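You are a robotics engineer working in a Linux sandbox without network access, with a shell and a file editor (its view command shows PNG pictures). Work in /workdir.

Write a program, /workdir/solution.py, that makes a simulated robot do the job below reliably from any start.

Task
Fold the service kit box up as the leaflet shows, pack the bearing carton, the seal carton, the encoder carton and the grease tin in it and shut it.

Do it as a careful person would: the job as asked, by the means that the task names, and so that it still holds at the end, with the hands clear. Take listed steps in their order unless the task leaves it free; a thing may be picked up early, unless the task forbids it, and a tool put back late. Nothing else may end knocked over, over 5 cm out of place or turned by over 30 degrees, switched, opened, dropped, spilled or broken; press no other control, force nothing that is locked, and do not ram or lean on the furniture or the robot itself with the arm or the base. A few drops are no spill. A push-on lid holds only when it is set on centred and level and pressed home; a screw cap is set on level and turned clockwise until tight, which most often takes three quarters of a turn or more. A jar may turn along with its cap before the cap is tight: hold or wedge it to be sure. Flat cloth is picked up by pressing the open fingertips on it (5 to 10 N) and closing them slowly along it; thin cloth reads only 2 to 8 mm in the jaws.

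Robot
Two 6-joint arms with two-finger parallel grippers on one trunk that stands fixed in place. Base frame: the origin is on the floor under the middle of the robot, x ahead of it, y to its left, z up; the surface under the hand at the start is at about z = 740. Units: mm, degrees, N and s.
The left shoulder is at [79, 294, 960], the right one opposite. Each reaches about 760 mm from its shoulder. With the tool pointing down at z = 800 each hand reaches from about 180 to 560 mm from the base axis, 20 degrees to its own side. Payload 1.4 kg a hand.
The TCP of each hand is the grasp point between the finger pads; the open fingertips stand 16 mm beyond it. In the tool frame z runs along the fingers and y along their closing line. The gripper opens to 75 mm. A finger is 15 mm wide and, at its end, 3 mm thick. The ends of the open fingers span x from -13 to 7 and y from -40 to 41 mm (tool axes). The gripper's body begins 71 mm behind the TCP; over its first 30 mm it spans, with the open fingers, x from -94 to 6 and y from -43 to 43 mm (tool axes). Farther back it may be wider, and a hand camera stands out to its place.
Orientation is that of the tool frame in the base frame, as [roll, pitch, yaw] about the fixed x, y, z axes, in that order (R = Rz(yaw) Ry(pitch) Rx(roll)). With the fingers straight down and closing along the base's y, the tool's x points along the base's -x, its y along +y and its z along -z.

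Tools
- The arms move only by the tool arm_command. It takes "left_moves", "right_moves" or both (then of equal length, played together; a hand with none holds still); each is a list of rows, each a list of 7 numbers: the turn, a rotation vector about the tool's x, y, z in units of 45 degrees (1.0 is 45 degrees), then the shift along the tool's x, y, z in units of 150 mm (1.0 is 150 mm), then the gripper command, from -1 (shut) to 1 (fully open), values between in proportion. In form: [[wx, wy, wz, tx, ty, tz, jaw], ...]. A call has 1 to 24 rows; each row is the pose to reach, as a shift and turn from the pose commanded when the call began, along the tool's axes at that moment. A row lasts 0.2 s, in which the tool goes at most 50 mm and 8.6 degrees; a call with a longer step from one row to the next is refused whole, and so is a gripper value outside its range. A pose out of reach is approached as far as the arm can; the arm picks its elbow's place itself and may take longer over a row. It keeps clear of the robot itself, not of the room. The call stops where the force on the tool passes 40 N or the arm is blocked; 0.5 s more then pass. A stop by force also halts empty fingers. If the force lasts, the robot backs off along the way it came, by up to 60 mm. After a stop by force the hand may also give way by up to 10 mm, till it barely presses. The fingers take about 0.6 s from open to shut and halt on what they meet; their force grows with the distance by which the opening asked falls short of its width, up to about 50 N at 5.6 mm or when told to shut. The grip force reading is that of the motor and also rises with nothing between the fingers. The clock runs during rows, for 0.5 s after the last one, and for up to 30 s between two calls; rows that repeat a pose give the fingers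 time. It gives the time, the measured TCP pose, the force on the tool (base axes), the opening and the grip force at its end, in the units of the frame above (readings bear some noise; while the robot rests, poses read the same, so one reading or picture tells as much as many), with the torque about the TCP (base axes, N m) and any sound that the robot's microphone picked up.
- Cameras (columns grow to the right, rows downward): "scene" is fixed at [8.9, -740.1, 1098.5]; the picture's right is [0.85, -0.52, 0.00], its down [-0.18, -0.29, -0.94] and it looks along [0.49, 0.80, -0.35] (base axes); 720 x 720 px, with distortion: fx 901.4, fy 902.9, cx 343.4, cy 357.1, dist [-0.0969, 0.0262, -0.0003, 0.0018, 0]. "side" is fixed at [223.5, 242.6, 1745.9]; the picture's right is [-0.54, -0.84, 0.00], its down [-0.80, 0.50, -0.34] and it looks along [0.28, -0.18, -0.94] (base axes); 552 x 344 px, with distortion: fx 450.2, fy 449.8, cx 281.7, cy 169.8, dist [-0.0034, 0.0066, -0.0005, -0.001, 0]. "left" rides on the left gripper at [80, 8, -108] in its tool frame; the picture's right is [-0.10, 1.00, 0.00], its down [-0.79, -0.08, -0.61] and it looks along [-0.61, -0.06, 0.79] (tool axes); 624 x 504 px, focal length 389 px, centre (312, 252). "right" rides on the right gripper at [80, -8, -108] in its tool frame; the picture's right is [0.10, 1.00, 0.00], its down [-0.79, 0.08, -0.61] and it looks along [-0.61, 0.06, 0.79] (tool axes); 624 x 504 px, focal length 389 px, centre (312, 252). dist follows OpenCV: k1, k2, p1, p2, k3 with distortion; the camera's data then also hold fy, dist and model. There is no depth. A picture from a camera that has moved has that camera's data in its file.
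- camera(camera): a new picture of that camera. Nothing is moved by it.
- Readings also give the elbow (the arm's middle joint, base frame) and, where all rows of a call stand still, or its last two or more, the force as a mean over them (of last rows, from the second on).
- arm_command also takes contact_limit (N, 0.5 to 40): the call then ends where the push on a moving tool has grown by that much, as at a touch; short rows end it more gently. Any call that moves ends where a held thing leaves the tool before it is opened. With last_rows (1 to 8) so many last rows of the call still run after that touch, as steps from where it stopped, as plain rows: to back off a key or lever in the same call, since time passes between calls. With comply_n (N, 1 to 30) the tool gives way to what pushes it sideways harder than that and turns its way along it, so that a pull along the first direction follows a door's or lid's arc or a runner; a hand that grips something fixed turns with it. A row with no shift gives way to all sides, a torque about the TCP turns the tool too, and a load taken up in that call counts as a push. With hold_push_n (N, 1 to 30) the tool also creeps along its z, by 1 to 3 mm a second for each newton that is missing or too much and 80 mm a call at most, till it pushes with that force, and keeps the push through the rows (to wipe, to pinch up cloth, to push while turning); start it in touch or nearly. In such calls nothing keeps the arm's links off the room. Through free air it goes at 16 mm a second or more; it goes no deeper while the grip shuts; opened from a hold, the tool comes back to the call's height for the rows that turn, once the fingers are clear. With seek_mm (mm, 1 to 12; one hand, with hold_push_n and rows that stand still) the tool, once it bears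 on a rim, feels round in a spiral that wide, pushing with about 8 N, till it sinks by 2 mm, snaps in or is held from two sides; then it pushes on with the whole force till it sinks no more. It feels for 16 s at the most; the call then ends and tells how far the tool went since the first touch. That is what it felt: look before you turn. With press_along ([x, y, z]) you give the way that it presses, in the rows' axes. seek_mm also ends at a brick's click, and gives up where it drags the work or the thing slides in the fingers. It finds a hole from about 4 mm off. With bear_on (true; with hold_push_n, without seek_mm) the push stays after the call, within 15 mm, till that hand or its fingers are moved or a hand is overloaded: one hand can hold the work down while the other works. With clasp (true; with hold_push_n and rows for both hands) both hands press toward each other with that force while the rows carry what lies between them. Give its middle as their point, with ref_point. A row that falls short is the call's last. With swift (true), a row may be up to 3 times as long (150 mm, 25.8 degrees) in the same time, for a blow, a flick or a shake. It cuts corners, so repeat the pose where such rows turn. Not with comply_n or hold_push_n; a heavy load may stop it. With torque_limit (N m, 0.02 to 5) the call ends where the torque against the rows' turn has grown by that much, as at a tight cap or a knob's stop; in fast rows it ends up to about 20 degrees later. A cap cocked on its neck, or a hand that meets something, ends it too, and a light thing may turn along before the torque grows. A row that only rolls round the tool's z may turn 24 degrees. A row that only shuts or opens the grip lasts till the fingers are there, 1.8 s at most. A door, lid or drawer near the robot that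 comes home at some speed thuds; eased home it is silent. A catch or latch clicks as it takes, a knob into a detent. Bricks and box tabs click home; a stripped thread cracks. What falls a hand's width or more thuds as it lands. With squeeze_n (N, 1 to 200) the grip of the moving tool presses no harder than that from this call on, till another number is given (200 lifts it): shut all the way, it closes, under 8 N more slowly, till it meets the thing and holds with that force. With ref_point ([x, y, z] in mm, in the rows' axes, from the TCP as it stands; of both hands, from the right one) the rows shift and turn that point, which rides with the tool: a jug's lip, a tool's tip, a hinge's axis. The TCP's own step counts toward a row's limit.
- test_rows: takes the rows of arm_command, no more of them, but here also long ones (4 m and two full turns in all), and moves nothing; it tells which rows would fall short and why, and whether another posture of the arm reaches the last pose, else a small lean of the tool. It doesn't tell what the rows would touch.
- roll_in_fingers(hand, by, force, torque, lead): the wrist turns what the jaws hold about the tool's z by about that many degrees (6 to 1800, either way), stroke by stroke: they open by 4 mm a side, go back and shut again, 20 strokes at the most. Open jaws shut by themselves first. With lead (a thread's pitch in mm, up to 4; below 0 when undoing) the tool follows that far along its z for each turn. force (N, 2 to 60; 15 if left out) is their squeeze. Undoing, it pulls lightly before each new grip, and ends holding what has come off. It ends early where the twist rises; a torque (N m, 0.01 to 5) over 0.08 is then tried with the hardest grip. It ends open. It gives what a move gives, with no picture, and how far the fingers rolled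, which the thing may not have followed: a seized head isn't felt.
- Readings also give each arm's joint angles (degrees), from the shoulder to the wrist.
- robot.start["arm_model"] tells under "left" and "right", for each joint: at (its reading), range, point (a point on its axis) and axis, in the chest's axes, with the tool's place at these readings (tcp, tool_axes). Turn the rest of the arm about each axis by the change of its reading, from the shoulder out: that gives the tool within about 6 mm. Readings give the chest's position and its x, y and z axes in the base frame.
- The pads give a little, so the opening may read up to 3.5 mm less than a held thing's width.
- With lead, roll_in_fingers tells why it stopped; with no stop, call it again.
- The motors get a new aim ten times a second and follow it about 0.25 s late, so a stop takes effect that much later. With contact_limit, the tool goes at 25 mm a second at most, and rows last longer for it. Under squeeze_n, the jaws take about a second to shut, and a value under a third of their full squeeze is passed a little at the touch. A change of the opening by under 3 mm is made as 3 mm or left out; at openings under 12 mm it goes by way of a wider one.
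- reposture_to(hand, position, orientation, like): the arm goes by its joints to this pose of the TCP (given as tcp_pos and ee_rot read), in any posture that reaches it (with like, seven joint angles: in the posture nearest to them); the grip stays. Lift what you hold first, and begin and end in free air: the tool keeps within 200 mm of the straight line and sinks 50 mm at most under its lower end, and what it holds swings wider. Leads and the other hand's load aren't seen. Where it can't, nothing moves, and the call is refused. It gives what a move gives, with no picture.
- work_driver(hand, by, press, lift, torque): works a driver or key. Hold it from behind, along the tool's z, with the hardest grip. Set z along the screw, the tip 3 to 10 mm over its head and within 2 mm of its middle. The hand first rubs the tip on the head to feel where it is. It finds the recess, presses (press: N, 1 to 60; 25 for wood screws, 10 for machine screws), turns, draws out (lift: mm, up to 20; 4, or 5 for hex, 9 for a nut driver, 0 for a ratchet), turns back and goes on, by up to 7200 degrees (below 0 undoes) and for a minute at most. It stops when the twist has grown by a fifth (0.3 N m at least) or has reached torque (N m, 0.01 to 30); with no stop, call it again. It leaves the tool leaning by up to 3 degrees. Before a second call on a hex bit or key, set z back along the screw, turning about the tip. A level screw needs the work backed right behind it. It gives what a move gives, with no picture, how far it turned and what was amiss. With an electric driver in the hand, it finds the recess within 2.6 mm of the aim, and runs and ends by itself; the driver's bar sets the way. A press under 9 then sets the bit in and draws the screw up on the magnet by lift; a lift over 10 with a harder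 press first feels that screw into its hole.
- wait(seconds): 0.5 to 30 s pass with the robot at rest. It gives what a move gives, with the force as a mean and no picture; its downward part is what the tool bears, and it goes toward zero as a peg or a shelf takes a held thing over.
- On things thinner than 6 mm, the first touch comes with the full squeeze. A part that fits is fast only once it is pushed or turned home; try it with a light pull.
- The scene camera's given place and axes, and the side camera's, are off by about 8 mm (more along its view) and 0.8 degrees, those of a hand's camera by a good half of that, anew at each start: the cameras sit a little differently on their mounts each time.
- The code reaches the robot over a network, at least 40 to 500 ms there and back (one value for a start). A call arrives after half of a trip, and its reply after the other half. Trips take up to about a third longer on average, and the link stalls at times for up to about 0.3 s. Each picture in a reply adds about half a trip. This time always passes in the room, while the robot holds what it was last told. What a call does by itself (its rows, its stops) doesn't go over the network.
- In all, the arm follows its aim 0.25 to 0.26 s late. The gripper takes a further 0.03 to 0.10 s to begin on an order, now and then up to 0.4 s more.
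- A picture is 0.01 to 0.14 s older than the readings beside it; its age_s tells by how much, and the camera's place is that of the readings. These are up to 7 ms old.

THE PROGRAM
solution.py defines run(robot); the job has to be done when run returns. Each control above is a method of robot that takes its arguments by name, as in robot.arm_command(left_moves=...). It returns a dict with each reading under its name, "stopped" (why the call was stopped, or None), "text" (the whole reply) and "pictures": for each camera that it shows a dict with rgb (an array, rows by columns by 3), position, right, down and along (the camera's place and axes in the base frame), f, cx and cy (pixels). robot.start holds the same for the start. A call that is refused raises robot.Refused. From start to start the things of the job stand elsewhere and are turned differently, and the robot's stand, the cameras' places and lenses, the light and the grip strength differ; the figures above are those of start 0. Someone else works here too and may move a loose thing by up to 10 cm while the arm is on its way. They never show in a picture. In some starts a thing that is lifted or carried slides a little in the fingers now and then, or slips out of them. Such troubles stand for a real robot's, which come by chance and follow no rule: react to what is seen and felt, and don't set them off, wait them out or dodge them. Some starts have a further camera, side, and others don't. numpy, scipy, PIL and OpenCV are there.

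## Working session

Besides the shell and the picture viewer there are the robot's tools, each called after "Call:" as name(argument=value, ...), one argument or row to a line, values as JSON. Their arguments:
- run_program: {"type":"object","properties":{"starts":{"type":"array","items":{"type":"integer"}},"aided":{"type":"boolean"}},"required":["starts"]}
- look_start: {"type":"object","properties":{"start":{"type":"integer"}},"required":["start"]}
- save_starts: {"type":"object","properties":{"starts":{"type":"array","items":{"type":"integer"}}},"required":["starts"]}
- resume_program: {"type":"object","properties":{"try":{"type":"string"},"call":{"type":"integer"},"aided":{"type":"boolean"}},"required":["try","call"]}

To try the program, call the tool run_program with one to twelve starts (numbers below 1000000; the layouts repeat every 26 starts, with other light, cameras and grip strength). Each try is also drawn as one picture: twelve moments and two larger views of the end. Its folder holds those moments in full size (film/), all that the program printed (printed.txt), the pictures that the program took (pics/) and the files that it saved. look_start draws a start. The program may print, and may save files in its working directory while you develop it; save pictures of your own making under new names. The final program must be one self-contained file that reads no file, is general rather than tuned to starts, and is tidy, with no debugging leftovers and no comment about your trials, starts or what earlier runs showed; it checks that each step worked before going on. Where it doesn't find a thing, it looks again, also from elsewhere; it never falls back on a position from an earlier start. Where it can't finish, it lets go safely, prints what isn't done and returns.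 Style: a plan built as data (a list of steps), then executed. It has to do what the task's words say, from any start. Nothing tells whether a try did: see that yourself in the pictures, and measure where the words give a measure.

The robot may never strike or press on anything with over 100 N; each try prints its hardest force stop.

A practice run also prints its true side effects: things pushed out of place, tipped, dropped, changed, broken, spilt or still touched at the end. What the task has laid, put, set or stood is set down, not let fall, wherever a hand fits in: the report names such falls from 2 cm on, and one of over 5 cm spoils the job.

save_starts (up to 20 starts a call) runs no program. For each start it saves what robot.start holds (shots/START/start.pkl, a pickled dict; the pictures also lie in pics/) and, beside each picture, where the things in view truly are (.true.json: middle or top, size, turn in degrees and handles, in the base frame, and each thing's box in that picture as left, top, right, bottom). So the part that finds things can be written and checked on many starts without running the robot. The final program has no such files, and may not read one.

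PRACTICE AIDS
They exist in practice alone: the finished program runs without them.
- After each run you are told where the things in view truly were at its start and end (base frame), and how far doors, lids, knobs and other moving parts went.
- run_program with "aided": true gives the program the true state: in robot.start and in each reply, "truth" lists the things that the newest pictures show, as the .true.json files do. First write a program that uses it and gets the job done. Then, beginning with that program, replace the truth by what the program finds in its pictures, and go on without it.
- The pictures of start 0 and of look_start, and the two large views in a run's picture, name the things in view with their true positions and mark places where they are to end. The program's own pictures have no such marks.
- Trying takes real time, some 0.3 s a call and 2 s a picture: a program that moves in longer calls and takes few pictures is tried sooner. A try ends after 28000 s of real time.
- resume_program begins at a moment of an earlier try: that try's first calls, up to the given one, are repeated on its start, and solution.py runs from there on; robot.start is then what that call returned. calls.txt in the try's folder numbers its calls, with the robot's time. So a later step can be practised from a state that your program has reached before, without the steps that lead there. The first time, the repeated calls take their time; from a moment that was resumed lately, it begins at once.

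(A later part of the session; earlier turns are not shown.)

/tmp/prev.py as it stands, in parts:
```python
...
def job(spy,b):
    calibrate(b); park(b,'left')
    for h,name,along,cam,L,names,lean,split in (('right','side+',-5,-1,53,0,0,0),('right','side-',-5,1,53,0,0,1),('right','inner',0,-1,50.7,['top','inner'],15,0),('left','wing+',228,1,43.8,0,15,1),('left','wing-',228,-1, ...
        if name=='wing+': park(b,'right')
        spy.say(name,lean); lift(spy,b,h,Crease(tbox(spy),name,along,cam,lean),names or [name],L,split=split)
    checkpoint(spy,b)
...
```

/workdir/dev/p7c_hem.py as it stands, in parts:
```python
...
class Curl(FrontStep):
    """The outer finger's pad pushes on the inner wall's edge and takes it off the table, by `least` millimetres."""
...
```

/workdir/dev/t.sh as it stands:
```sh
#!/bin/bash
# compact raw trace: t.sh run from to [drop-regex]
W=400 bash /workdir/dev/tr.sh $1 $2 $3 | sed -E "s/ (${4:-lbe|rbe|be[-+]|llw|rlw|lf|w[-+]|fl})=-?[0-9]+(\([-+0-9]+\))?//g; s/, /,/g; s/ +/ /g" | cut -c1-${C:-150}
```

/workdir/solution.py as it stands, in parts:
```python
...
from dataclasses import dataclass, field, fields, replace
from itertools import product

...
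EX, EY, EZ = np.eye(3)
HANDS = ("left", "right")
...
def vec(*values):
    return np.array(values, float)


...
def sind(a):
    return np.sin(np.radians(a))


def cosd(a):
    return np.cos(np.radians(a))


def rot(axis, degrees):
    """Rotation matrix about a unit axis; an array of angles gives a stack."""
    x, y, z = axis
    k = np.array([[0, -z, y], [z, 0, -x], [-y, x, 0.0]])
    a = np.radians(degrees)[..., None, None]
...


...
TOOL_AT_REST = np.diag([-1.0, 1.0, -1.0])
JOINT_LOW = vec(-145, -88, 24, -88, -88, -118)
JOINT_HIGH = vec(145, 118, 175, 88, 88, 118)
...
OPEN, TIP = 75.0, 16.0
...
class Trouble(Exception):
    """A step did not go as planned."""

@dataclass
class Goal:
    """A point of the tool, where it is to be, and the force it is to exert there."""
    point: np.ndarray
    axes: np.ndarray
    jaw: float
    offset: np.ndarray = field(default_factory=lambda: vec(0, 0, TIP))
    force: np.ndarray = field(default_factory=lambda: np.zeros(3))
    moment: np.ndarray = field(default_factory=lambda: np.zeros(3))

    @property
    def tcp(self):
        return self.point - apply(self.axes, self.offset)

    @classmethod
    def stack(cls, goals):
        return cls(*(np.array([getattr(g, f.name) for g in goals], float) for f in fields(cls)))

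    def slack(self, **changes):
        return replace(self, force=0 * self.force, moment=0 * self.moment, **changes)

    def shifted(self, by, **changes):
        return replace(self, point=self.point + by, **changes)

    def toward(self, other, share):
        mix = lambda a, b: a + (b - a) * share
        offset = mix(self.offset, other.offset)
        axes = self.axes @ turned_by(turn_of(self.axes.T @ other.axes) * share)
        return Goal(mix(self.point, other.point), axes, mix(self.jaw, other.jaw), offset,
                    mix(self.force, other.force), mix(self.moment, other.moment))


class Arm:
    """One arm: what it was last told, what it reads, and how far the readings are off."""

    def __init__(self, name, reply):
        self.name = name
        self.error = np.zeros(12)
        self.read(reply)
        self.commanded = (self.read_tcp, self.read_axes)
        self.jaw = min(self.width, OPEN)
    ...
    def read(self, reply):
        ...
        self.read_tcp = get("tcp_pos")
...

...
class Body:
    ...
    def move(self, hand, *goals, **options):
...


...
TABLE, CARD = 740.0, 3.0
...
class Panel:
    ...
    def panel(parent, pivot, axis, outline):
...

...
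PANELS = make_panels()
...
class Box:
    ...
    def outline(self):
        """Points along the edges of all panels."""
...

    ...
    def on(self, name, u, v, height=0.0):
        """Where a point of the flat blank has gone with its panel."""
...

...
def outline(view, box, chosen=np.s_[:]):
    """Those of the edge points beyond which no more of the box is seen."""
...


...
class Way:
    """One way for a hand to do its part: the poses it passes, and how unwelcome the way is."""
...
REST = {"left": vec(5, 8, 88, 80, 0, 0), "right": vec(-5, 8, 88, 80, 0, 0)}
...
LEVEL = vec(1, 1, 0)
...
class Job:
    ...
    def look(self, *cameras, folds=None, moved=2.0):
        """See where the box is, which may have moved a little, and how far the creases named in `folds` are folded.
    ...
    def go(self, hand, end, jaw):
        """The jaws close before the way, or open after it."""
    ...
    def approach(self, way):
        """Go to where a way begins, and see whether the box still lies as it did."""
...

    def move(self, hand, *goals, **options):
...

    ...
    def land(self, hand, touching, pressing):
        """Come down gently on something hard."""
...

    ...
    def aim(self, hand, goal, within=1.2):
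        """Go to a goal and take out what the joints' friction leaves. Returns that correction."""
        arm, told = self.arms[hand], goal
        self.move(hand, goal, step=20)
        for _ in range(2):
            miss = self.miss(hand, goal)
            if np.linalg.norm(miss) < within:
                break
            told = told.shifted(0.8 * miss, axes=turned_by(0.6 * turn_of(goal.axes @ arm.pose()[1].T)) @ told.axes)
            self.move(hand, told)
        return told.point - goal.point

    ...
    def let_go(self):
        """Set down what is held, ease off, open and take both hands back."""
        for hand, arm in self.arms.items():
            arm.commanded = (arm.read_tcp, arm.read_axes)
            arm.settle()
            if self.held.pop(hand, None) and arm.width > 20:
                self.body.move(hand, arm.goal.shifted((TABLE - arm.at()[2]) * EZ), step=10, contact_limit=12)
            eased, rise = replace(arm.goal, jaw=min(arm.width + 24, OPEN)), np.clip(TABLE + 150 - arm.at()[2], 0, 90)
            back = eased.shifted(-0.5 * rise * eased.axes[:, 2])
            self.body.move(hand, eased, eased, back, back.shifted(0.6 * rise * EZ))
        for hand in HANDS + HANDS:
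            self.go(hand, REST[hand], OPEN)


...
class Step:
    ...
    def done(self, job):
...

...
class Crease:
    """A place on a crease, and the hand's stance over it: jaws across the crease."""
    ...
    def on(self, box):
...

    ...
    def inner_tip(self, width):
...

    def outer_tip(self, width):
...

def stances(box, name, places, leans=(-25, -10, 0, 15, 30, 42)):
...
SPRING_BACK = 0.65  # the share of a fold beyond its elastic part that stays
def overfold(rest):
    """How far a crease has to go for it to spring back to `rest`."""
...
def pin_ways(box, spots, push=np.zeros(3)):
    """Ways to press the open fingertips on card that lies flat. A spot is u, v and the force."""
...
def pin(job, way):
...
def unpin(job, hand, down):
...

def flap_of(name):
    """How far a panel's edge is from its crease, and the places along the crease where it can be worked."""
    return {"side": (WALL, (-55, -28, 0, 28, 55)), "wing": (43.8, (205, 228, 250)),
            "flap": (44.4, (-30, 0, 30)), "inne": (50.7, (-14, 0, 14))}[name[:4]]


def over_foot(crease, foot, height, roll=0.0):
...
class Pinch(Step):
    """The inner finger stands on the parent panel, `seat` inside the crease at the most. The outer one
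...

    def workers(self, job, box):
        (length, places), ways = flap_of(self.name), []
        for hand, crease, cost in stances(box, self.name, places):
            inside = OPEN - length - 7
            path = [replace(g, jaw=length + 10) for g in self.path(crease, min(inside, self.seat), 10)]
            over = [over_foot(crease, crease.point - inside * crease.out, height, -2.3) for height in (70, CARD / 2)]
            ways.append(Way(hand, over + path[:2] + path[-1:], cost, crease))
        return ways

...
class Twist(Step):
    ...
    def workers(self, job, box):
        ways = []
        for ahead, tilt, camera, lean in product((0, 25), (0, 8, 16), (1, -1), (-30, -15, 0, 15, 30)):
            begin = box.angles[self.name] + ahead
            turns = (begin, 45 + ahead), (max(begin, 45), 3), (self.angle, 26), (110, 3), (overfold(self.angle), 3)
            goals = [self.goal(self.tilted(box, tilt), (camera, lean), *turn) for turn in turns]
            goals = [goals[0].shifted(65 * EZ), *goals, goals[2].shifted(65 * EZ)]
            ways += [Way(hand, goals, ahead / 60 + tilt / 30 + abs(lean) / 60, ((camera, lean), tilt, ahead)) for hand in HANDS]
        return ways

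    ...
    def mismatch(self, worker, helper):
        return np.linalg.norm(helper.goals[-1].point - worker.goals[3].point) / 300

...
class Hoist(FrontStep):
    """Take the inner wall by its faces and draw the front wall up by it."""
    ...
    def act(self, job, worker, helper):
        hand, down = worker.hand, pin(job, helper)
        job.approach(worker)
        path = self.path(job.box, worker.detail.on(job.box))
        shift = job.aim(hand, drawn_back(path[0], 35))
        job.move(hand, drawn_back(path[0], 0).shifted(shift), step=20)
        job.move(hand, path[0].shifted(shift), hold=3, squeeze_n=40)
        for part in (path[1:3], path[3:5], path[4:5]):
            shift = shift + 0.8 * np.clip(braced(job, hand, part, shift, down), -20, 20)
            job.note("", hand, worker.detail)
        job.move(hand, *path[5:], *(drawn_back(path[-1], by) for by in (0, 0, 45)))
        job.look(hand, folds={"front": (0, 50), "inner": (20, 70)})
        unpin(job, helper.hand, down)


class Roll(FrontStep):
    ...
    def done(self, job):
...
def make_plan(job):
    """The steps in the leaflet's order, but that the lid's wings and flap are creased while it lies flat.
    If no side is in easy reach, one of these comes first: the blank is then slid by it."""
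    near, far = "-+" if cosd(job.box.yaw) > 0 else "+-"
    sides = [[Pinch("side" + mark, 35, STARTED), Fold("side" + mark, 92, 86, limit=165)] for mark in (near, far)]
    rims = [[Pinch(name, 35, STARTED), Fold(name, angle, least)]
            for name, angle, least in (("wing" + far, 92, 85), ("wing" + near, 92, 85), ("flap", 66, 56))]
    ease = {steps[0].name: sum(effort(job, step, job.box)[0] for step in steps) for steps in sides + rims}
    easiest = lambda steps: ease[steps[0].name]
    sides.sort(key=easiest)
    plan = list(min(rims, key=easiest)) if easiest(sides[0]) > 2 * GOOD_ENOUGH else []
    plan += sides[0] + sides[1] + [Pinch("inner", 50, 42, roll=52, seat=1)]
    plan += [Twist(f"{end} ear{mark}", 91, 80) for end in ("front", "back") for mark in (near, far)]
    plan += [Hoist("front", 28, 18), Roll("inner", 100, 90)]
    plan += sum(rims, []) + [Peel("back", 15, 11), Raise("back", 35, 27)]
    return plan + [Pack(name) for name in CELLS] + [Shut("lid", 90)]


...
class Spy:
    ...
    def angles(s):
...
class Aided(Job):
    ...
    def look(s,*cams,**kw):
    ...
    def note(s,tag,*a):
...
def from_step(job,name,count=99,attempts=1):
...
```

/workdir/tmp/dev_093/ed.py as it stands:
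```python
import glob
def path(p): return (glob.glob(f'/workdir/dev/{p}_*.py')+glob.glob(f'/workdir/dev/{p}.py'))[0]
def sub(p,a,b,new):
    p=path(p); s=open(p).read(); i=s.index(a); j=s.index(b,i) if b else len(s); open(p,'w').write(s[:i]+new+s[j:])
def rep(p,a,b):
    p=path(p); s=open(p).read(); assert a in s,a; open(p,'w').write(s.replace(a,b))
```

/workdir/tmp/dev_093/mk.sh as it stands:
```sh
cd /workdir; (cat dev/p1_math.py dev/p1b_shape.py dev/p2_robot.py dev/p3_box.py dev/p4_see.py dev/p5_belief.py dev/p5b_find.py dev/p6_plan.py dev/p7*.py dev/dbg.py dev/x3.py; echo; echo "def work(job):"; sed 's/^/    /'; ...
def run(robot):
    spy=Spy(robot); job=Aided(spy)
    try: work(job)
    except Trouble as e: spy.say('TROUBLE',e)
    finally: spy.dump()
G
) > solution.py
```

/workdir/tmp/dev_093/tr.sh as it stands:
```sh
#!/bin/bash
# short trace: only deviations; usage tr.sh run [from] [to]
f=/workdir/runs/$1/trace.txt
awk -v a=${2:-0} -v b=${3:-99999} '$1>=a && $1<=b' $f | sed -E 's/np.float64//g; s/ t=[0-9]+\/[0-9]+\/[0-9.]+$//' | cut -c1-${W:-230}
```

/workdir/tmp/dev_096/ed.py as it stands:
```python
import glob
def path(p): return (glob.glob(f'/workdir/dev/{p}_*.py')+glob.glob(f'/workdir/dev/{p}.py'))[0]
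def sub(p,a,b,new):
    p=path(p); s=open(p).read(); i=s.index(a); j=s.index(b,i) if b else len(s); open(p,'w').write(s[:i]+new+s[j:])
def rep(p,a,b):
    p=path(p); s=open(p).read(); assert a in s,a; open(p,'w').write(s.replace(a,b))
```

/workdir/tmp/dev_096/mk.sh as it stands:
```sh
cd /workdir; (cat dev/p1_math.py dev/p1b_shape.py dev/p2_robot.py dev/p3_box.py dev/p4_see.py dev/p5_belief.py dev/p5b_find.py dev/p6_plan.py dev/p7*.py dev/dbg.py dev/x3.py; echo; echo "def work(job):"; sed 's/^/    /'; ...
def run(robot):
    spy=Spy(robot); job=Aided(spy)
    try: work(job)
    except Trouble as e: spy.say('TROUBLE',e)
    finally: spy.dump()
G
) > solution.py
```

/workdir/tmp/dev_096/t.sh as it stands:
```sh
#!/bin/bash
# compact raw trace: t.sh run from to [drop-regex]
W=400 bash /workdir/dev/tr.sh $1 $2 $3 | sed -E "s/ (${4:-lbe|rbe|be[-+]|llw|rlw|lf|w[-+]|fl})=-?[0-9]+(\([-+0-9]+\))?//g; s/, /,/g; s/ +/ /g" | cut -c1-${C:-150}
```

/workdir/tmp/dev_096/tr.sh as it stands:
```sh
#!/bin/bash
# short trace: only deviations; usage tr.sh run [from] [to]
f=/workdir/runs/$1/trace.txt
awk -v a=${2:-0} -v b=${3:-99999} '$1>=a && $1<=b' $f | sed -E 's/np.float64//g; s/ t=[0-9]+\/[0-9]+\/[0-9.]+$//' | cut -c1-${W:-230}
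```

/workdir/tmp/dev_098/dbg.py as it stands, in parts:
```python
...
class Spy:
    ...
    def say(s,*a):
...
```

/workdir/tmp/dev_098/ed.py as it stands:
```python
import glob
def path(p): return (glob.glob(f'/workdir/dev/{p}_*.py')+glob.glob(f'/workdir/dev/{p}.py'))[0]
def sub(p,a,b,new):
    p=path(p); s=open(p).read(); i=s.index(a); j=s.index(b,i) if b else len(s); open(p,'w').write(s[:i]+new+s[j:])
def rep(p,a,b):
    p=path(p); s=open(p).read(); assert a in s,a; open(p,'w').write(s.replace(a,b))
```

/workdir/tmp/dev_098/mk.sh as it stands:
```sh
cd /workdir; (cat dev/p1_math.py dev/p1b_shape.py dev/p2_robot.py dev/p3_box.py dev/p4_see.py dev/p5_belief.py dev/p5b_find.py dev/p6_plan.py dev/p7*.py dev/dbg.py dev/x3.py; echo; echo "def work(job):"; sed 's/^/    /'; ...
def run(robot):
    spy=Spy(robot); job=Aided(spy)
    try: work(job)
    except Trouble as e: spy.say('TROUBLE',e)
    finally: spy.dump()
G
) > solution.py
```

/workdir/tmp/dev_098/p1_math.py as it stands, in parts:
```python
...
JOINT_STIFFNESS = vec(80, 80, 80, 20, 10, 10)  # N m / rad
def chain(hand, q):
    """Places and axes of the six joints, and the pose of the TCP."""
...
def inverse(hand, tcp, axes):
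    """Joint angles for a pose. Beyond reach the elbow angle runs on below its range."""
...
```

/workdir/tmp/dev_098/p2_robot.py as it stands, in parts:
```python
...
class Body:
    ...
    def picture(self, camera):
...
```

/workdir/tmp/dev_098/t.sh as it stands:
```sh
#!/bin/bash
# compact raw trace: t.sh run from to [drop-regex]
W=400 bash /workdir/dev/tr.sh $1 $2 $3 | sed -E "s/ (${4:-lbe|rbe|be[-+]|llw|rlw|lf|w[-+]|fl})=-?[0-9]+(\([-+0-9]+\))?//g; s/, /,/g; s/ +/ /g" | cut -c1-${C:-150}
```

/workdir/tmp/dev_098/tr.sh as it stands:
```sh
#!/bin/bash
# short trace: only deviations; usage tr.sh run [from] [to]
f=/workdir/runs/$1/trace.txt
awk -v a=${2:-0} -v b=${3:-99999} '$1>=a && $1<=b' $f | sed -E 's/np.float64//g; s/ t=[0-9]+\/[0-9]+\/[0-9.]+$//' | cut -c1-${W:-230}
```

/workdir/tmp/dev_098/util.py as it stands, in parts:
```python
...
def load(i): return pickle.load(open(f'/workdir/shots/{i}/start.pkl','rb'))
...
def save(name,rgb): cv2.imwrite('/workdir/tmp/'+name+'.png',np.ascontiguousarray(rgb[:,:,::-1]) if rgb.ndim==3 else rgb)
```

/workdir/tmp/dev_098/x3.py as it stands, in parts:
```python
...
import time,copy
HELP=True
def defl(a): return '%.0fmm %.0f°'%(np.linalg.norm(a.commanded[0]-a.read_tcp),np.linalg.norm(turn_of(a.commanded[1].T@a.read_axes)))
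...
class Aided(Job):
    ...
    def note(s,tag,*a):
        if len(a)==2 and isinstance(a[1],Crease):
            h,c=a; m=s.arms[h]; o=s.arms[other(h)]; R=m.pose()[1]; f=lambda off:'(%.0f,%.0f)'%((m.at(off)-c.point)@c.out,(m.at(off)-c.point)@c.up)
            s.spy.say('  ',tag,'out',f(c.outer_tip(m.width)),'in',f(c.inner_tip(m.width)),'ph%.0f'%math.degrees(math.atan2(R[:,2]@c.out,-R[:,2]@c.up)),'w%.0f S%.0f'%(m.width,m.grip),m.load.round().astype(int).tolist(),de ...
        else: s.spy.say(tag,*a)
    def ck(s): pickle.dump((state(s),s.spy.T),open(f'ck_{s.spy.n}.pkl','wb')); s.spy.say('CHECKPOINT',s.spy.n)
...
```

```bash
cd /workdir/dev; python3 - <<'EOF'
from ed import *
src=open('/workdir/runs/095_start17/solution.py').read()
sub('p7b','def flap_of','@dataclass\nclass Fold',src[src.index('def flap_of'):src.index('@dataclass\nclass Fold')])
sub('p7b','@dataclass\nclass Fold','','''@dataclass
class Fold(Step):
    """The inner finger stands on the parent panel. The jaws close on a panel that has been started, first on its edge
    and then on its outer face, so that their opening sets its angle. It goes no farther than `limit` in this way.
    A panel that resists from there on is pressed down by the outer finger alone, with a `moment` in N mm."""
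    limit: float = 172.0
    moment: float = 0.0
    comfort = 1.4

    @staticmethod
    def path(crease, inside, begin, end):
        length, foot, path = flap_of(crease.name)[0], crease.point - inside * crease.out + CARD / 2 * crease.up, []
        for angle in np.linspace(begin, end, 9):
            roll = np.interp(angle, (begin, max(begin + 35, 110), 150, 172), (0, 38, 38, 30))
            line, face = crease.ray(roll), crease.ray(angle - 90)
            width = ((crease.point - foot) @ face + CARD / 2) / (line @ face) + 1.5 * sind(roll)
            if angle - roll < 90:
                width = (crease.point + length * crease.ray(angle) + CARD / 2 * face - foot) @ line
            width, (weight, pull) = min(width, OPEN), (20, 3) if angle < 115 else (16, 5)
            path.append(Goal(foot, crease.axes(roll), width - 1.5, crease.inner_tip(width), -weight * crease.up - pull * crease.out))
        return path

    @staticmethod
    def pressing(crease, last, weight, angle=152):
        span = last.tcp + last.axes @ crease.outer_tip(last.jaw + 1.5) - crease.point
        point = crease.point + (span @ crease.axis) * crease.axis + math.hypot(span @ crease.out, span @ crease.up) * crease.ray(angle)
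        return Goal(point, crease.axes(14), last.jaw, crease.outer_tip(last.jaw), -weight * (crease.up + 0.35 * crease.out))

    def reach_in(self, angle):
        """How far inside the crease the inner finger can stand while the outer one clears the panel's edge."""
        return min(OPEN - 8 - flap_of(self.name)[0] * cosd(angle), 54 if self.moment else 48)

    def workers(self, job, box):
        ways = []
        for hand, crease, cost in stances(box, self.name, flap_of(self.name)[1]):
            first, last = (self.path(crease, self.reach_in(begin), begin, min(self.limit, 150)) for begin in (35, 75))
            goals = [over_foot(crease, first[0].point, 70), first[0], first[5], first[-1], last[0], last[-1]]
            ways.append(Way(hand, goals + [self.pressing(crease, last[-1], 28)] * bool(self.moment), cost, crease))
        return ways

    def press(self, job, hand, crease, last, wanted):
        """The joints' friction takes some of the push, which is made up for."""
        weight = wanted
        job.body.move(hand, self.pressing(crease, last, 16, 138), step=20, turn=4)
        for _ in range(3):
            job.body.move(hand, self.pressing(crease, last, weight), step=12, turn=3, hold=1)
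            job.note("press %.0f" % weight, hand, crease)
            missing = wanted - job.arms[hand].load[2]
            if missing < 2:
                break
            weight += min(missing, 6)
        job.body.move(hand, self.pressing(crease, last, 12, 138), step=25, turn=6)

    def act(self, job, way):
        hand, arm, end, moment = way.hand, job.arms[way.hand], min(overfold(self.angle), self.limit), self.moment
        job.approach(way)
        for _ in range(4):
            begin, crease = job.box.angles[self.name], way.detail.on(job.box)
            if begin > self.angle - 4:
                break
            inside = self.reach_in(begin)
            until = end if inside > 42 else min(end, 135)
            foot = self.path(crease, inside, begin, until)[0].point
            shift = job.aim(hand, over_foot(crease, foot, flap_of(self.name)[0] * sind(begin) + 8)) * LEVEL
            stand = over_foot(crease, foot + shift, 0)
            job.land(hand, stand, replace(stand, force=-10 * crease.up))
            landed = arm.at(stand.offset)
            inside = (crease.point - landed) @ crease.out
            path = [g.shifted(crease.axis * ((landed - g.point) @ crease.axis)) for g in self.path(crease, inside, begin, until)]
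            job.note("stand", hand, crease)
            back = []
            for part in (path[:1], path[1:3], path[3:5], path[5:7], path[7:8], path[8:]):
                if not job.body.move(hand, *part, step=20, turn=4, hold=2 * (part[-1] is path[-1]), squeeze_n=30):
                    break
                job.note("at w%.1f" % part[-1].jaw, hand, crease)
                back = [replace(part[0], force=0.75 * part[0].force)] + back[:2]
            else:
                if moment and inside > 38:
                    self.press(job, hand, crease, path[-1], min(moment / (0.66 * inside), 29))
                    moment *= 1.12
            foot = path[0].point
            job.move(hand, *back, replace(over_foot(crease, foot, 0), force=-4 * crease.up),
                     *(over_foot(crease, foot + 6 * crease.out, height) for height in (10, 75)))
            job.look(hand, folds={self.name: (begin - 5, 110)})
            if until == self.limit and self.done(job):
                break
            if until == end:
                end = min(end + 0.8 * (self.angle - job.box.angles[self.name]) / SPRING_BACK, self.limit)


# ----------------------------------------------------------------- the ears

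class Twist(Step):
    """Pinch an ear and twist it in, while the other hand holds the box down."""

    def goal(self, box, grip, angle, jaw):
        """The fingers come down along the crease and lie on both faces of the ear."""
        camera, lean = grip
        crease = Crease(box, self.name, 119 * np.sign(PANELS[self.name].outline[0, 0]))
        down, ray = -np.sign(crease.axis[2]) * crease.axis, crease.ray(angle)
        axes = np.column_stack([camera * ray, camera * np.cross(down, ray), down]) @ rot(EY, -lean)
        return Goal(crease.point + 40 * ray, axes, jaw)

    def creases(self):
        return {self.name: (-15, 115), PANELS[self.name].parent: (70, 98)}

    def path(self, box, grip, ahead):
        """The jaws may come down `ahead` of the ear, which their closing then turns."""
        rest = box.angles[self.name]
        begin, eased = rest + ahead, self.angle + 18
        end = overfold(self.angle) + (rest > 45) * min((self.angle - rest) / 2, 10)
        turns = [(begin, 45 + ahead), *((angle, 0) for angle in (begin, (begin + end) / 2, end, eased)), (eased, 26), (self.angle, 26)]
        return [self.goal(box, grip, *turn) for turn in turns]

    def workers(self, job, box):
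        ways = []
        for ahead, camera, lean in product((0, 25)[:1 + (box.angles[self.name] < 45)], (1, -1), (-30, -15, 0, 15, 30)):
            path = self.path(box, (camera, lean), ahead)
            goals = [path[0].shifted(65 * EZ), path[0], *path[2:4], path[-1], path[-1].shifted(65 * EZ)]
            ways += [Way(hand, goals, ahead / 60 + abs(lean) / 60, ((camera, lean), ahead)) for hand in HANDS]
        return ways

    def helpers(self, job, box):
        return pin_ways(box, [(u, -np.sign(PANELS[self.name].pivot[1]) * v, 14) for u in (-45, 0, 45) for v in (30, 110, 160)])

    def mismatch(self, worker, helper):
        return np.linalg.norm(helper.goals[-1].point - worker.goals[4].point) / 300

    def act(self, job, worker, helper):
        hand, down = worker.hand, pin(job, helper)
        job.approach(worker)
        box, grip = job.box, worker.detail[0]
        astride, pinched, halfway, end, eased, *free = self.path(box, *worker.detail)
        shift = job.aim(hand, astride.shifted(34 * EZ))
        job.move(hand, astride.shifted(shift), step=15)
        job.move(hand, pinched.shifted(shift), hold=3, squeeze_n=30)
        job.note("  pinched", job.arms[hand].width)
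        job.move(hand, *arc(pinched, halfway, end), turn=8.4, hold=12)
        job.note("  twisted", job.arms[hand].width, job.arms[hand].load.round(), job.spy.angles())
        job.move(hand, *arc(end, eased), free[0], *free, free[1].shifted(65 * EZ), turn=8.4)
        job.look(hand, folds=self.creases())
        unpin(job, helper.hand, down)
''')
# simpler: explicit angles
sub('p7b','    def path(self, box, grip, ahead):','    def workers(self, job, box):\n        ways = []\n        for ahead','''    def sweep(self, box, ahead):
        """Where the twist begins and ends. The jaws may come down `ahead` of the ear, which their closing then turns."""
        rest = box.angles[self.name]
        return rest + ahead, overfold(self.angle) + (rest > 45) * min((self.angle - rest) / 2, 10)

''')
sub('p7b','            path = self.path(box, (camera, lean), ahead)','            ways += [Way(hand, goals, ahead / 60','''            begin, end = self.sweep(box, ahead)
            turns = (begin, 45 + ahead), (max(begin, 45), 3), (self.angle, 26), (110, 3), (end, 3)
            goals = [self.goal(box, (camera, lean), *turn) for turn in turns]
            goals = [goals[0].shifted(65 * EZ), *goals, goals[2].shifted(65 * EZ)]
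''')
rep('p7b','worker.goals[4].point) / 300','worker.goals[3].point) / 300')
sub('p7b','        hand, down = worker.hand, pin(job, helper)\n        job.approach(worker)\n        box, grip','','''        hand, (grip, ahead), down = worker.hand, worker.detail, pin(job, helper)
        job.approach(worker)
        (begin, end), eased = self.sweep(job.box, ahead), self.angle + 18
        at = partial(self.goal, job.box, grip)
        astride = at(begin, 45 + ahead)
        shift = job.aim(hand, astride.shifted(34 * EZ))
        job.move(hand, astride.shifted(shift), step=15)
        job.move(hand, astride.shifted(shift, jaw=0), hold=3, squeeze_n=30)
        job.note("  pinched", job.arms[hand].width)
        job.move(hand, *[at(angle, 0) for angle in np.linspace(begin, end, int(end - begin) // 8 + 1)], turn=8.4, hold=12)
        job.note("  twisted", job.arms[hand].width, job.arms[hand].load.round(), job.spy.angles())
        job.move(hand, *[at(angle, 0) for angle in np.linspace(end, eased, 7)], turn=8.4)
        job.move(hand, at(eased, 26), at(eased, 26), at(self.angle, 26), at(self.angle, 26).shifted(65 * EZ))
        job.look(hand, folds=self.creases())
        unpin(job, helper.hand, down)
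''')
rep('p1','from itertools import product','from functools import partial\nfrom itertools import product')
rep('p1','JOINT_LOW = vec(-145, -88, 24,','JOINT_LOW = vec(-145, -88, 29,')
rep('p7','''            if np.linalg.norm(miss) < within:
                break
''','''            if np.linalg.norm(miss) < within:
                break
            if np.linalg.norm(miss) > 35:
                raise Trouble(f"the {hand} hand does not get to its place")
''')
rep('p7','''        for hand in HANDS + HANDS:
            self.go(hand, REST[hand], OPEN)''','''        for hand in HANDS + HANDS:
            with suppress(Trouble):
                self.go(hand, REST[hand], OPEN)''')
rep('p7f','Fold("side" + mark, 92, 86, limit=165)','Fold("side" + mark, 92, 82, limit=135, moment=800)')
rep('p7f',' + [Pinch("inner", 50, 42, roll=52, seat=1)]','')
rep('p7f','plan += [Hoist("front", 28, 18)','plan += [Curl("top", 25, 21), Hoist("front", 28, 18)')
EOF
cd ..; cat > tmp/body.txt <<'EOF'
n={'094_start1':78,'094_start6':81,'094_start22':66,'094_start17':64}
import os
run=os.environ.get('X') or open('/workdir/tmp/which').read().strip()
job.back(run,n[run])
from_step(job,[str(s) for s in make_plan(job) if isinstance(s,Fold) and job.box.angles[s.name]>25][0],1,1)
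EOF
echo 094_start1 > tmp/which; bash dev/mk.sh < tmp/body.txt; python3 -c "import solution"
```

```text
(no output)
```

Call:
resume_program(
  try="094_start1",
  call=78,
  aided=true,
)

```text
start 1: the program ran to its end; ended at 199 s after 55 calls; force stops 0; side effects: none; picture: runs/099_start1/film.png
truly, at the start (base frame, mm): service kit box middle [367.0, -51.0, 741.0], turned 17.0 degrees; bearing carton middle [413.0, -451.0, 748.0], turned -45.0 degrees; service kit box inside top [367.0, -49.0, 743.0], turned 17.0 degrees; seal carton middle [423.0, -371.0, 748.0], turned 164.0 degrees; encoder carton middle [377.0, 376.0, 749.0], turned -57.0 degrees; grease tin middle [490.0, 183.0, 749.0], turned 72.0 degrees; service kit box left front ear middle [286.0, -188.0, 741.0], turned to -0.0 degrees (shut 90.0, open 0.0); service kit box left side middle [254.0, -85.0, 741.0], turned to 0.0 degrees (shut 90.0, open 0.0); service kit box front wall middle [399.0, -154.0, 741.0], turned to -0.0 degrees (shut 90.0, open 0.0); service kit box wall top middle [408.0, -183.0, 741.0], turned to -0.0 degrees (shut 90.0, open 0.0); service kit box inner wall middle [416.0, -211.0, 741.0], turned to -0.0 degrees (shut 90.0, open 0.0); service kit box lid flap middle [277.0, 245.0, 741.0], turned to 0.0 degrees (shut 90.0, open 0.0); service kit box left back ear middle [223.0, 18.0, 741.0], turned to 0.0 degrees (shut 90.0, open 0.0); service kit box back wall middle [336.0, 53.0, 741.0], turned to -0.0 degrees (shut 90.0, open 0.0); service kit box right front ear middle [512.0, -119.0, 741.0], turned to -0.0 degrees (shut 90.0, open 0.0); service kit box right side middle [480.0, -16.0, 741.0], turned to 0.0 degrees (shut 90.0, open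 0.0)
truly, at the end (base frame, mm): service kit box middle [362.0, -60.0, 741.0], turned 17.0 degrees; bearing carton middle [413.0, -451.0, 748.0], turned -45.0 degrees; service kit box inside top [362.0, -58.0, 743.0], turned 17.0 degrees; seal carton middle [423.0, -371.0, 748.0], turned 164.0 degrees; encoder carton middle [377.0, 376.0, 749.0], turned -57.0 degrees; grease tin middle [490.0, 183.0, 749.0], turned 72.0 degrees; service kit box left side middle [273.0, -87.0, 768.0], turned to 84.9 degrees (shut 90.0, open 0.0); service kit box left front ear middle [302.0, -191.0, 768.0], turned to -5.0 degrees (shut 90.0, open 0.0); service kit box right lid wing middle [401.0, 177.0, 742.0], turned to 0.0 degrees (shut 90.0, open 0.0); service kit box right back ear middle [443.0, 78.0, 742.0], turned to 0.5 degrees (shut 90.0, open 0.0); service kit box front wall middle [394.0, -163.0, 742.0], turned to 0.1 degrees (shut 90.0, open 0.0); service kit box lid middle [300.0, 142.0, 742.0], turned to -0.0 degrees (shut 90.0, open 0.0); service kit box wall top middle [403.0, -192.0, 742.0], turned to -0.0 degrees (shut 90.0, open 0.0); service kit box back wall middle [330.0, 44.0, 742.0], turned to 0.0 degrees (shut 90.0, open 0.0); service kit box inner wall middle [412.0, -220.0, 742.0], turned to -0.0 degrees (shut 90.0, open 0.0); service kit box left back ear middle [238.0, 14.0, 768.0], turned to -6.1 degrees (shut 90.0, open 0.0)
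truly, parts that move: service kit box left front ear turns from 90 (shut) to 0 (open) degrees: -0 at the start, -19.5 to -0 on the way, -5 at the end; service kit box left side turns from 90 (shut) to 0 (open) degrees: 0 at the start, 0 to 145.7 on the way, 84.9 at the end; service kit box front wall turns from 90 (shut) to 0 (open) degrees: -0 at the start, -0 to 0.3 on the way, 0.1 at the end; service kit box wall top turns from 90 (shut) to 0 (open) degrees: -0 at the start, -0 to -0 on the way, -0 at the end; service kit box inner wall turns from 90 (shut) to 0 (open) degrees: -0 at the start, -0 to -0 on the way, -0 at the end; service kit box lid flap turns from 90 (shut) to 0 (open) degrees: 0 at the start, 0 to 0 on the way, 0 at the end; service kit box left back ear turns from 90 (shut) to 0 (open) degrees: 0 at the start, -19.7 to 0 on the way, -6.1 at the end; service kit box back wall turns from 90 (shut) to 0 (open) degrees: -0 at the start, -0 to -0 on the way, 0 at the end
```

```bash
cd /workdir; C=190 bash dev/t.sh 099_start1 0 400 | head -70
```

```text
78 == fold side- [('right',(-55,1,-10),1.5)]
80 look r [[0,0,0]] [(83,0)] box 357,-58,17 d(-3,-0,-0.3) s-=38 
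86 stand out (51,-1) in (-23,-1) ph0 w75 S0 [-3,0,11] 24mm 5° | [0,0,0] ls=38 @360,-58,17
87 at w64.7 out (42,-2) in (-23,-2) ph-0 w65 S2 [-3,3,14] 38mm 9° | [0,0,1] ls=40 @359,-59,17
88 at w56.6 out (33,11) in (-22,-2) ph13 w56 S0 [-4,0,14] 33mm 7° | [0,0,0] ls=64 @359,-59,17
89 at w46.1 out (20,18) in (-21,-2) ph26 w46 S0 [-4,1,13] 39mm 7° | [0,1,0] ls=85 @360,-59,17
90 at w33.2 out (6,19) in (-20,-2) ph39 w32 S0 [-1,0,14] 49mm 9° | [0,0,1] ls=108 @360,-59,17
91 at w22.3 out (-2,13) in (-19,-1) ph39 w22 S0 [-6,-2,10] 47mm 9° | [0,0,-1] ls=118 @361,-59,17
92 at w16.6 out (-8,9) in (-19,-1) ph39 w15 S0 [-4,0,9] 46mm 9° | [0,1,-1] ls=126 @361,-59,17
95 look r s- [[-1,2,0]] [(74,0),(314,0)] box 358,-59,17 d(-3,-0,-0.1) s-=65 
100 stand out (31,-0) in (-43,-1) ph1 w75 S0 [-2,1,8] 26mm 5° | [1,-1,0] ls=65 @361,-59,17
101 at w65.9 out (23,-2) in (-43,-2) ph0 w66 S0 [-6,1,16] 41mm 9° | [-1,0,0] ls=66 @361,-59,17
102 at w61.8 out (16,14) in (-44,-2) ph14 w62 S0 [-3,2,14] 36mm 7° | [0,0,1] ls=84 @361,-59,17
103 at w54.8 out (4,25) in (-44,-2) ph29 w55 S0 [-5,0,15] 42mm 7° | [0,0,1] ls=101 @361,-59,17
104 at w43.0 out (-11,24) in (-43,-1) ph38 w41 S0 [-7,-2,9] 43mm 8° | [0,0,0] ls=119 @361,-59,17
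105 at w35.0 out (-16,19) in (-42,-1) ph39 w33 S0 [-5,0,11] 44mm 9° | [0,0,0] ls=128 @361,-59,17
106 at w30.8 out (-18,18) in (-41,-1) ph39 w30 S0 [-4,-1,10] 45mm 9° | [0,0,0] ls=131 @361,-59,17
108 press 28 out (-16,10) in (-46,1) ph17 w31 S5 [-8,1,16] 69mm 15° | [0,0,0] lfe=-4 ls=138 @361,-59,17
109 press 34 out (-17,8) in (-47,-0) ph17 w31 S5 [-8,1,19] 81mm 18° | [0,0,0] lfe=-8 ls=140 @361,-59,17
110 press 40 out (-18,8) in (-48,-1) ph17 w31 S6 [-6,4,22] 93mm 21° | [0,-1,1] lfe=-12 ls=142 @361,-59,17
114 look r s- [[-2,1,0]] [(76,0),(314,0)] box 360,-59,17 d(-2,-0,0.1) s-=82 
119 stand out (22,0) in (-53,-0) ph0 w75 S0 [2,0,9] 27mm 5° | [0,0,0] ls=82 @362,-59,17
120 at w60.7 out (8,-2) in (-52,-2) ph-0 w60 S0 [-5,0,17] 42mm 9° | [0,1,1] ls=84 @362,-60,17
121 at w59.7 out (5,13) in (-53,-1) ph14 w60 S0 [-3,1,15] 37mm 7° | [0,0,0] ls=97 @362,-60,17
122 at w55.4 out (-4,25) in (-54,-2) ph29 w57 S0 [-2,1,14] 42mm 6° | [0,0,0] ls=110 @362,-60,17
123 at w46.7 out (-18,26) in (-53,-1) ph38 w44 S0 [-7,-2,10] 43mm 7° | [0,0,1] ls=126 @362,-60,17
124 at w41.5 out (-21,24) in (-53,-1) ph38 w40 S0 [-4,-1,10] 43mm 8° | [0,0,0] ls=130 @362,-60,17
125 at w37.6 out (-23,22) in (-52,-1) ph38 w36 S0 [-5,-1,10] 44mm 8° | [0,0,0] ls=135 @362,-60,17
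127 press 26 out (-22,14) in (-57,3) ph16 w37 S5 [-7,-1,16] 64mm 14° | [1,0,0] lfe=-9 ls=141 @362,-60,17
128 press 32 out (-23,13) in (-59,2) ph16 w37 S5 [-7,0,19] 77mm 17° | [0,1,0] lfe=-14 ls=144 @362,-60,17
129 press 38 out (-25,11) in (-60,0) ph16 w37 S6 [-4,3,22] 88mm 20° | [-1,0,0] lfe=-20 ls=146 @362,-60,17
133 look r s- [[0,1,0]] [(67,6),(341,32)] box 360,-60,17 d(-2,-0,0.1) s-=85 
133 HELPED back ear-
133 CHECKPOINT 133
133 LEFT []
```

```bash
cd /workdir; ls runs/099_start1 | head -30; head -c 1500 runs/099_start1/calls.txt; python3 - <<'EOF'
import pickle
L=pickle.load(open('/workdir/runs/099_start1/log.pkl','rb'))
for n,name,r,p in L:
    if n in (129,): print(r['text'])
EOF
sed -n 1,200p runs/099_start1/calls.txt | tail -8 | cut -c1-400
```

```text
calls.txt
ck_133.pkl
film
film.png
log.pkl
look_112.pkl
look_131.pkl
look_79.pkl
look_93.pkl
pics
printed.txt
solution.py
trace.txt
1 11.7 s arm_command
2 11.7 s camera
3 13.4 s arm_command
4 13.5 s camera
5 15.9 s arm_command
6 16.0 s camera
7 18.4 s arm_command
8 18.4 s camera
9 22.7 s arm_command
10 22.8 s camera
11 27.1 s arm_command
12 27.1 s camera
13 30.2 s arm_command
14 30.3 s camera
15 33.3 s arm_command
16 33.4 s camera
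17 41.8 s wait
18 42.6 s reposture_to
19 43.5 s arm_command
20 48.1 s arm_command
21 48.1 s camera
22 49.9 s arm_command
23 50.7 s arm_command
24 51.5 s arm_command
25 53.1 s arm_command
26 54.1 s arm_command
27 55.3 s arm_command
28 56.8 s arm_command
29 58.1 s arm_command
30 59.9 s arm_command
31 61.3 s arm_command
32 62.8 s arm_command
33 65.4 s arm_command
34 65.4 s camera
35 65.7 s camera
36 68.5 s arm_command
37 69.2 s arm_command
38 70.0 s arm_command
39 71.7 s arm_command
40 72.7 s arm_command
41 73.8 s arm_command
42 75.2 s arm_command
43 76.5 s arm_command
44 78.6 s arm_command
45 79.8 s arm_command
46 81.2 s arm_command
47 83.9 s arm_command
48 83.9 s camera
49 84.2 s camera
50 87.0 s arm_command
51 87.8 s arm_command
52 88.8 s arm_command
53 90.4 s arm_command
54 91.4 s arm_command
55 92.6 s arm_command
56 94.0 s arm_command
57 95.3 s arm_command
58 96.6 s arm_command
59 97.8 s arm_command
60 99.2 s arm_command
61 101.8 s arm_command
62 101.9 s camera
63 102.5 s camera
64 105.2 s arm_command
65 106.0 s arm_command
66 106.8 s arm_command
67 107.8 s arm_command
68 109.4 s arm_command
69 110.4 s arm_command
70 111.6 s arm_command
71 113.3 s arm_command
72 114.7 s arm_cotime: 193.7
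left_tcp_pos: [401.7, 131.7, 848.9]
left_ee_rot: [-156.4, 10.1, -168.0]
left_ft_force: [-0.6, 0.0, -0.3]
left_wrist_torque: [0.02, 0.0, -0.03]
left_grip_width: 75.0
left_finger_force: 0.1
left_joint angles: [16.2, 21.4, 0.0, 113.2, 25.3, 73.9, 28.9]
left_elbow: [172.0, 268.1, 1206.1]
right_tcp_pos: [334.8, -121.3, 766.4]
right_ee_rot: [-164.6, -8.7, 103.6]
right_ft_force: [-3.8, 3.4, 21.7]
right_wrist_torque: [-0.13, 0.8, -0.18]
right_grip_width: 37.1
right_finger_force: 6.4
right_joint angles: [20.3, 40.0, 0.0, 106.8, 47.7, 79.9, 94.2]
right_elbow: [238.0, -233.9, 1161.8]
right joints allow a turn about the tool's z of: [20.0, -220.0]
chest position: [-0.2, 0.2, 960.2]
chest axes: [[1.0, 0.0, 0.0004], [0.0, 1.0, -0.0002], [-0.0004, 0.0002, 1.0]]
126 189.9 s arm_command
127 191.3 s arm_command
128 192.5 s arm_command
129 193.7 s arm_command
130 194.9 s arm_command
131 198.7 s arm_command
132 198.8 s camera
133 199.3 s camera
```

```bash
cd /workdir/dev; python3 - <<'EOF'
from ed import *
rep('x3',"        else: s.spy.say(tag,*a)","""            if DEEP:
                dq=inverse(h,*m.commanded)-m.q; pl,sp,tcp,_=chain(h,m.q); J=np.hstack([np.cross(sp,tcp-pl)/1000,sp]); W=-np.r_[m.load,s.body.reply[h+'_wrist_torque']]
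                s.spy.say('      dq',dq.round(1).tolist(),'Kdq',(np.radians(dq)*JOINT_STIFFNESS).round(2).tolist(),'tau',(J@W).round(2).tolist())
                if 'press' in tag: s.body.picture('scene')
        else: s.spy.say(tag,*a)""")
rep('x3',"HELP=True","HELP=True; DEEP=False")
EOF
cd ..; (echo "global DEEP; DEEP=True"; cat tmp/body.txt) | bash dev/mk.sh; python3 -c "import solution"
```

```text
(no output)
```

Call:
resume_program(
  try="094_start1",
  call=78,
  aided=true,
)

```text
start 1: the program ran to its end; ended at 174 s after 39 calls; force stops 0; side effects: none; picture: runs/100_start1/film.png
truly, at the start (base frame, mm): service kit box middle [367.0, -51.0, 741.0], turned 17.0 degrees; bearing carton middle [413.0, -451.0, 748.0], turned -45.0 degrees; service kit box inside top [367.0, -49.0, 743.0], turned 17.0 degrees; seal carton middle [423.0, -371.0, 748.0], turned 164.0 degrees; encoder carton middle [377.0, 376.0, 749.0], turned -57.0 degrees; grease tin middle [490.0, 183.0, 749.0], turned 72.0 degrees; service kit box left front ear middle [286.0, -188.0, 741.0], turned to -0.0 degrees (shut 90.0, open 0.0); service kit box left side middle [254.0, -85.0, 741.0], turned to 0.0 degrees (shut 90.0, open 0.0); service kit box front wall middle [399.0, -154.0, 741.0], turned to -0.0 degrees (shut 90.0, open 0.0); service kit box wall top middle [408.0, -183.0, 741.0], turned to -0.0 degrees (shut 90.0, open 0.0); service kit box inner wall middle [416.0, -211.0, 741.0], turned to -0.0 degrees (shut 90.0, open 0.0); service kit box lid flap middle [277.0, 245.0, 741.0], turned to 0.0 degrees (shut 90.0, open 0.0); service kit box left back ear middle [223.0, 18.0, 741.0], turned to 0.0 degrees (shut 90.0, open 0.0);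 service kit box back wall middle [336.0, 53.0, 741.0], turned to -0.0 degrees (shut 90.0, open 0.0); service kit box right front ear middle [512.0, -119.0, 741.0], turned to -0.0 degrees (shut 90.0, open 0.0); service kit box right side middle [480.0, -16.0, 741.0], turned to 0.0 degrees (shut 90.0, open 0.0)
truly, at the end (base frame, mm): service kit box middle [363.0, -59.0, 741.0], turned 17.0 degrees; bearing carton middle [413.0, -451.0, 748.0], turned -45.0 degrees; service kit box inside top [362.0, -57.0, 743.0], turned 17.0 degrees; seal carton middle [423.0, -371.0, 748.0], turned 164.0 degrees; encoder carton middle [377.0, 376.0, 749.0], turned -57.0 degrees; grease tin middle [490.0, 183.0, 749.0], turned 72.0 degrees; service kit box left side middle [272.0, -87.0, 768.0], turned to 82.7 degrees (shut 90.0, open 0.0); service kit box left front ear middle [303.0, -190.0, 768.0], turned to -2.0 degrees (shut 90.0, open 0.0); service kit box right lid wing middle [402.0, 178.0, 742.0], turned to 0.0 degrees (shut 90.0, open 0.0); service kit box right back ear middle [443.0, 79.0, 742.0], turned to 0.5 degrees (shut 90.0, open 0.0); service kit box front wall middle [395.0, -162.0, 742.0], turned to 0.1 degrees (shut 90.0, open 0.0); service kit box lid middle [300.0, 143.0, 742.0], turned to -0.0 degrees (shut 90.0, open 0.0); service kit box back wall middle [330.0, 44.0, 742.0], turned to 0.0 degrees (shut 90.0, open 0.0); service kit box wall top middle [403.0, -191.0, 742.0], turned to -0.0 degrees (shut 90.0, open 0.0); service kit box left back ear middle [239.0, 15.0, 768.0], turned to -2.2 degrees (shut 90.0, open 0.0); service kit box inner wall middle [412.0, -219.0, 742.0], turned to -0.0 degrees (shut 90.0, open 0.0)
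truly, parts that move: service kit box left front ear turns from 90 (shut) to 0 (open) degrees: -0 at the start, -13.9 to -0 on the way, -2 at the end; service kit box left side turns from 90 (shut) to 0 (open) degrees: 0 at the start, 0 to 143.2 on the way, 82.7 at the end; service kit box front wall turns from 90 (shut) to 0 (open) degrees: -0 at the start, -0 to 0.4 on the way, 0.1 at the end; service kit box wall top turns from 90 (shut) to 0 (open) degrees: -0 at the start, -0 to -0 on the way, -0 at the end; service kit box inner wall turns from 90 (shut) to 0 (open) degrees: -0 at the start, -0 to -0 on the way, -0 at the end; service kit box lid flap turns from 90 (shut) to 0 (open) degrees: 0 at the start, 0 to 0 on the way, 0 at the end; service kit box left back ear turns from 90 (shut) to 0 (open) degrees: 0 at the start, -14 to 0 on the way, -2.2 at the end; service kit box back wall turns from 90 (shut) to 0 (open) degrees: -0 at the start, -0 to -0 on the way, 0 at the end
```

```bash
cd /workdir; C=190 bash dev/t.sh 100_start1 100 400 | head -70; ls runs/100_start1/pics
```

```text
100 stand out (32,-0) in (-43,-1) ph1 w75 S0 [-2,-1,10] 26mm 5° | [1,0,0] ls=66 @362,-59,17
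100 dq [-0.1,1.8,1.3,0.8,3.5,0.4] Kdq [-0.09,2.45,1.75,0.28,0.62,0.07] tau [-0.31,2.27,0.6,-0.21,0.78,0.24]
101 at w65.2 out (22,-2) in (-43,-2) ph-0 w65 S0 [-4,2,15] 41mm 9° | [0,0,0] ls=68 @361,-59,17
101 dq [-0.4,3.3,1.1,1.0,7.3,1.0] Kdq [-0.56,4.56,1.59,0.36,1.28,0.17] tau [-0.99,3.71,1.41,-0.03,1.38,0.2]
102 at w61.3 out (16,14) in (-44,-2) ph14 w61 S0 [-4,1,14] 36mm 7° | [0,0,0] ls=85 @361,-59,17
102 dq [-0.5,3.4,0.8,-3.2,6.8,1.8] Kdq [-0.66,4.76,1.18,-1.11,1.19,0.31] tau [-0.87,3.65,0.87,-0.98,1.21,0.42]
103 at w54.5 out (3,25) in (-44,-2) ph29 w55 S0 [-4,0,16] 42mm 7° | [1,0,0] ls=102 @361,-59,17
103 dq [-0.5,3.2,0.8,-7.1,6.0,2.3] Kdq [-0.7,4.41,1.07,-2.49,1.04,0.41] tau [-0.63,3.97,0.32,-2.01,1.03,0.45]
104 at w42.8 out (-10,25) in (-43,-1) ph38 w42 S0 [-7,-2,12] 44mm 8° | [0,1,0] ls=118 @361,-59,17
104 dq [-0.4,2.3,-0.6,-8.6,3.7,2.1] Kdq [-0.59,3.23,-0.89,-3.0,0.65,0.36] tau [-0.61,2.15,-1.46,-2.65,0.37,0.64]
105 at w34.8 out (-16,20) in (-42,-1) ph38 w33 S0 [1,2,7] 44mm 8° | [0,1,0] ls=128 @361,-59,17
105 dq [-0.4,1.8,0.0,-9.4,3.7,2.1] Kdq [-0.54,2.47,0.01,-3.3,0.64,0.37] tau [-0.6,2.23,0.82,-0.84,0.94,0.27]
106 at w30.8 out (-18,18) in (-41,-1) ph38 w30 S1 [-3,0,9] 45mm 8° | [0,-1,0] ls=131 @361,-59,17
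106 dq [-0.4,2.0,-0.4,-9.3,3.7,2.2] Kdq [-0.5,2.81,-0.62,-3.25,0.64,0.38] tau [-0.62,2.13,-0.3,-1.82,0.69,0.36]
108 press 28 out (-17,10) in (-46,1) ph16 w31 S5 [-11,0,19] 68mm 15° | [-1,0,1] lfe=-4 ls=139 @361,-59,17
108 dq [-0.8,2.9,-0.3,-14.3,9.7,2.0] Kdq [-1.15,3.99,-0.48,-5.0,1.68,0.35] tau [-2.0,2.96,-2.23,-3.7,1.83,0.5]
110 press 34 out (-18,9) in (-47,-0) ph17 w31 S5 [-8,0,19] 81mm 18° | [0,0,1] lfe=-9 ls=141 @361,-59,17
110 dq [-1.0,3.4,-0.1,-17.2,11.7,2.3] Kdq [-1.4,4.71,-0.18,-6.02,2.05,0.4] tau [-1.31,3.59,-1.11,-3.25,1.77,0.42]
112 press 40 out (-19,8) in (-48,-1) ph17 w31 S7 [-8,2,23] 93mm 21° | [-1,0,0] lfe=-14 ls=143 @362,-59,17
112 dq [-1.2,4.0,-0.1,-19.8,13.8,2.5] Kdq [-1.71,5.57,-0.18,-6.92,2.41,0.44] tau [-1.83,4.66,-0.68,-3.59,2.39,0.37]
117 look r s- [[-1,2,0]] [(68,0),(309,0)] box 360,-60,17 d(-3,-1,0.1) s-=83 
117 CHECKPOINT 117
117 LEFT []
098_scene.json
098_scene.png
100_right.json
100_right.png
117_right.json
117_right.png
118_scene.json
118_scene.png
134_scene.json
134_scene.png
136_scene.json
136_scene.png
138_scene.json
138_scene.png
141_right.json
141_right.png
142_scene.json
142_scene.png
```

```bash
cd /workdir; python3 - <<'EOF'
from PIL import Image
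im=Image.open('runs/100_start1/pics/138_scene.png'); print(im.size); im.save('tmp/o.png')
EOF
```

```text
(720, 720)
```

View /workdir/tmp/o.png

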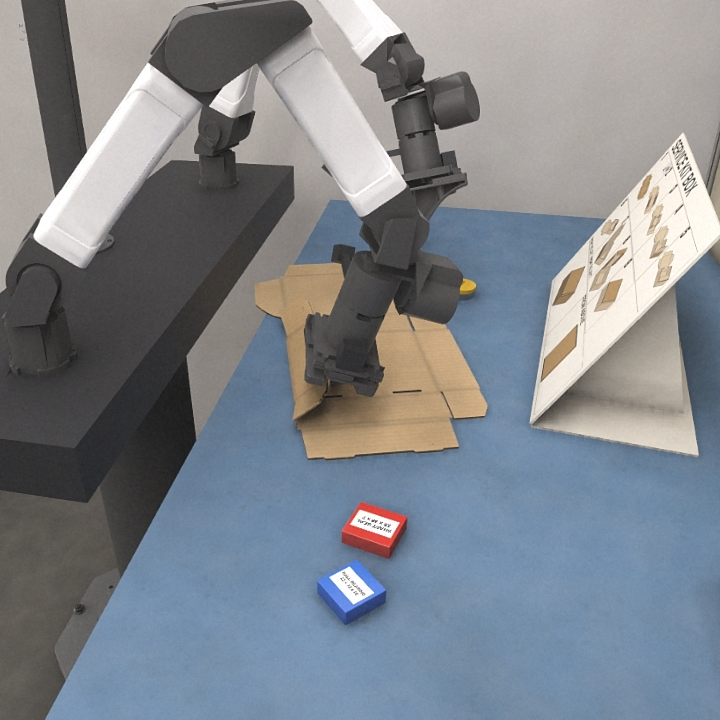

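```bash
cd /workdir/dev; python3 - <<'EOF'
from ed import *
rep('p7b',"return Goal(point, crease.axes(14), last.jaw, crease.outer_tip(last.jaw), -weight * (crease.up + 0.35 * crease.out))","return Goal(point, crease.axes(0), 44, crease.outer_tip(44), -weight * (crease.up + 0.5 * crease.out))")
rep('p7b',"self.pressing(crease, last, 16, 138), step=20, turn=4)","self.pressing(crease, last, 12, 140), step=20, turn=4)\n        job.note('over', hand, crease)")
rep('p7b',"min(moment / (0.66 * inside), 29)","min(moment / (0.66 * inside), 26)")
rep('p7b',"weight += min(missing, 6)","weight += min(missing, 4)")
rep('x3',"                if 'press' in tag: s.body.picture('scene')\n","")
EOF
cd ..; (echo "global DEEP; DEEP=True"; cat tmp/body.txt) | bash dev/mk.sh; python3 -c "import solution"
```

```text
(no output)
```

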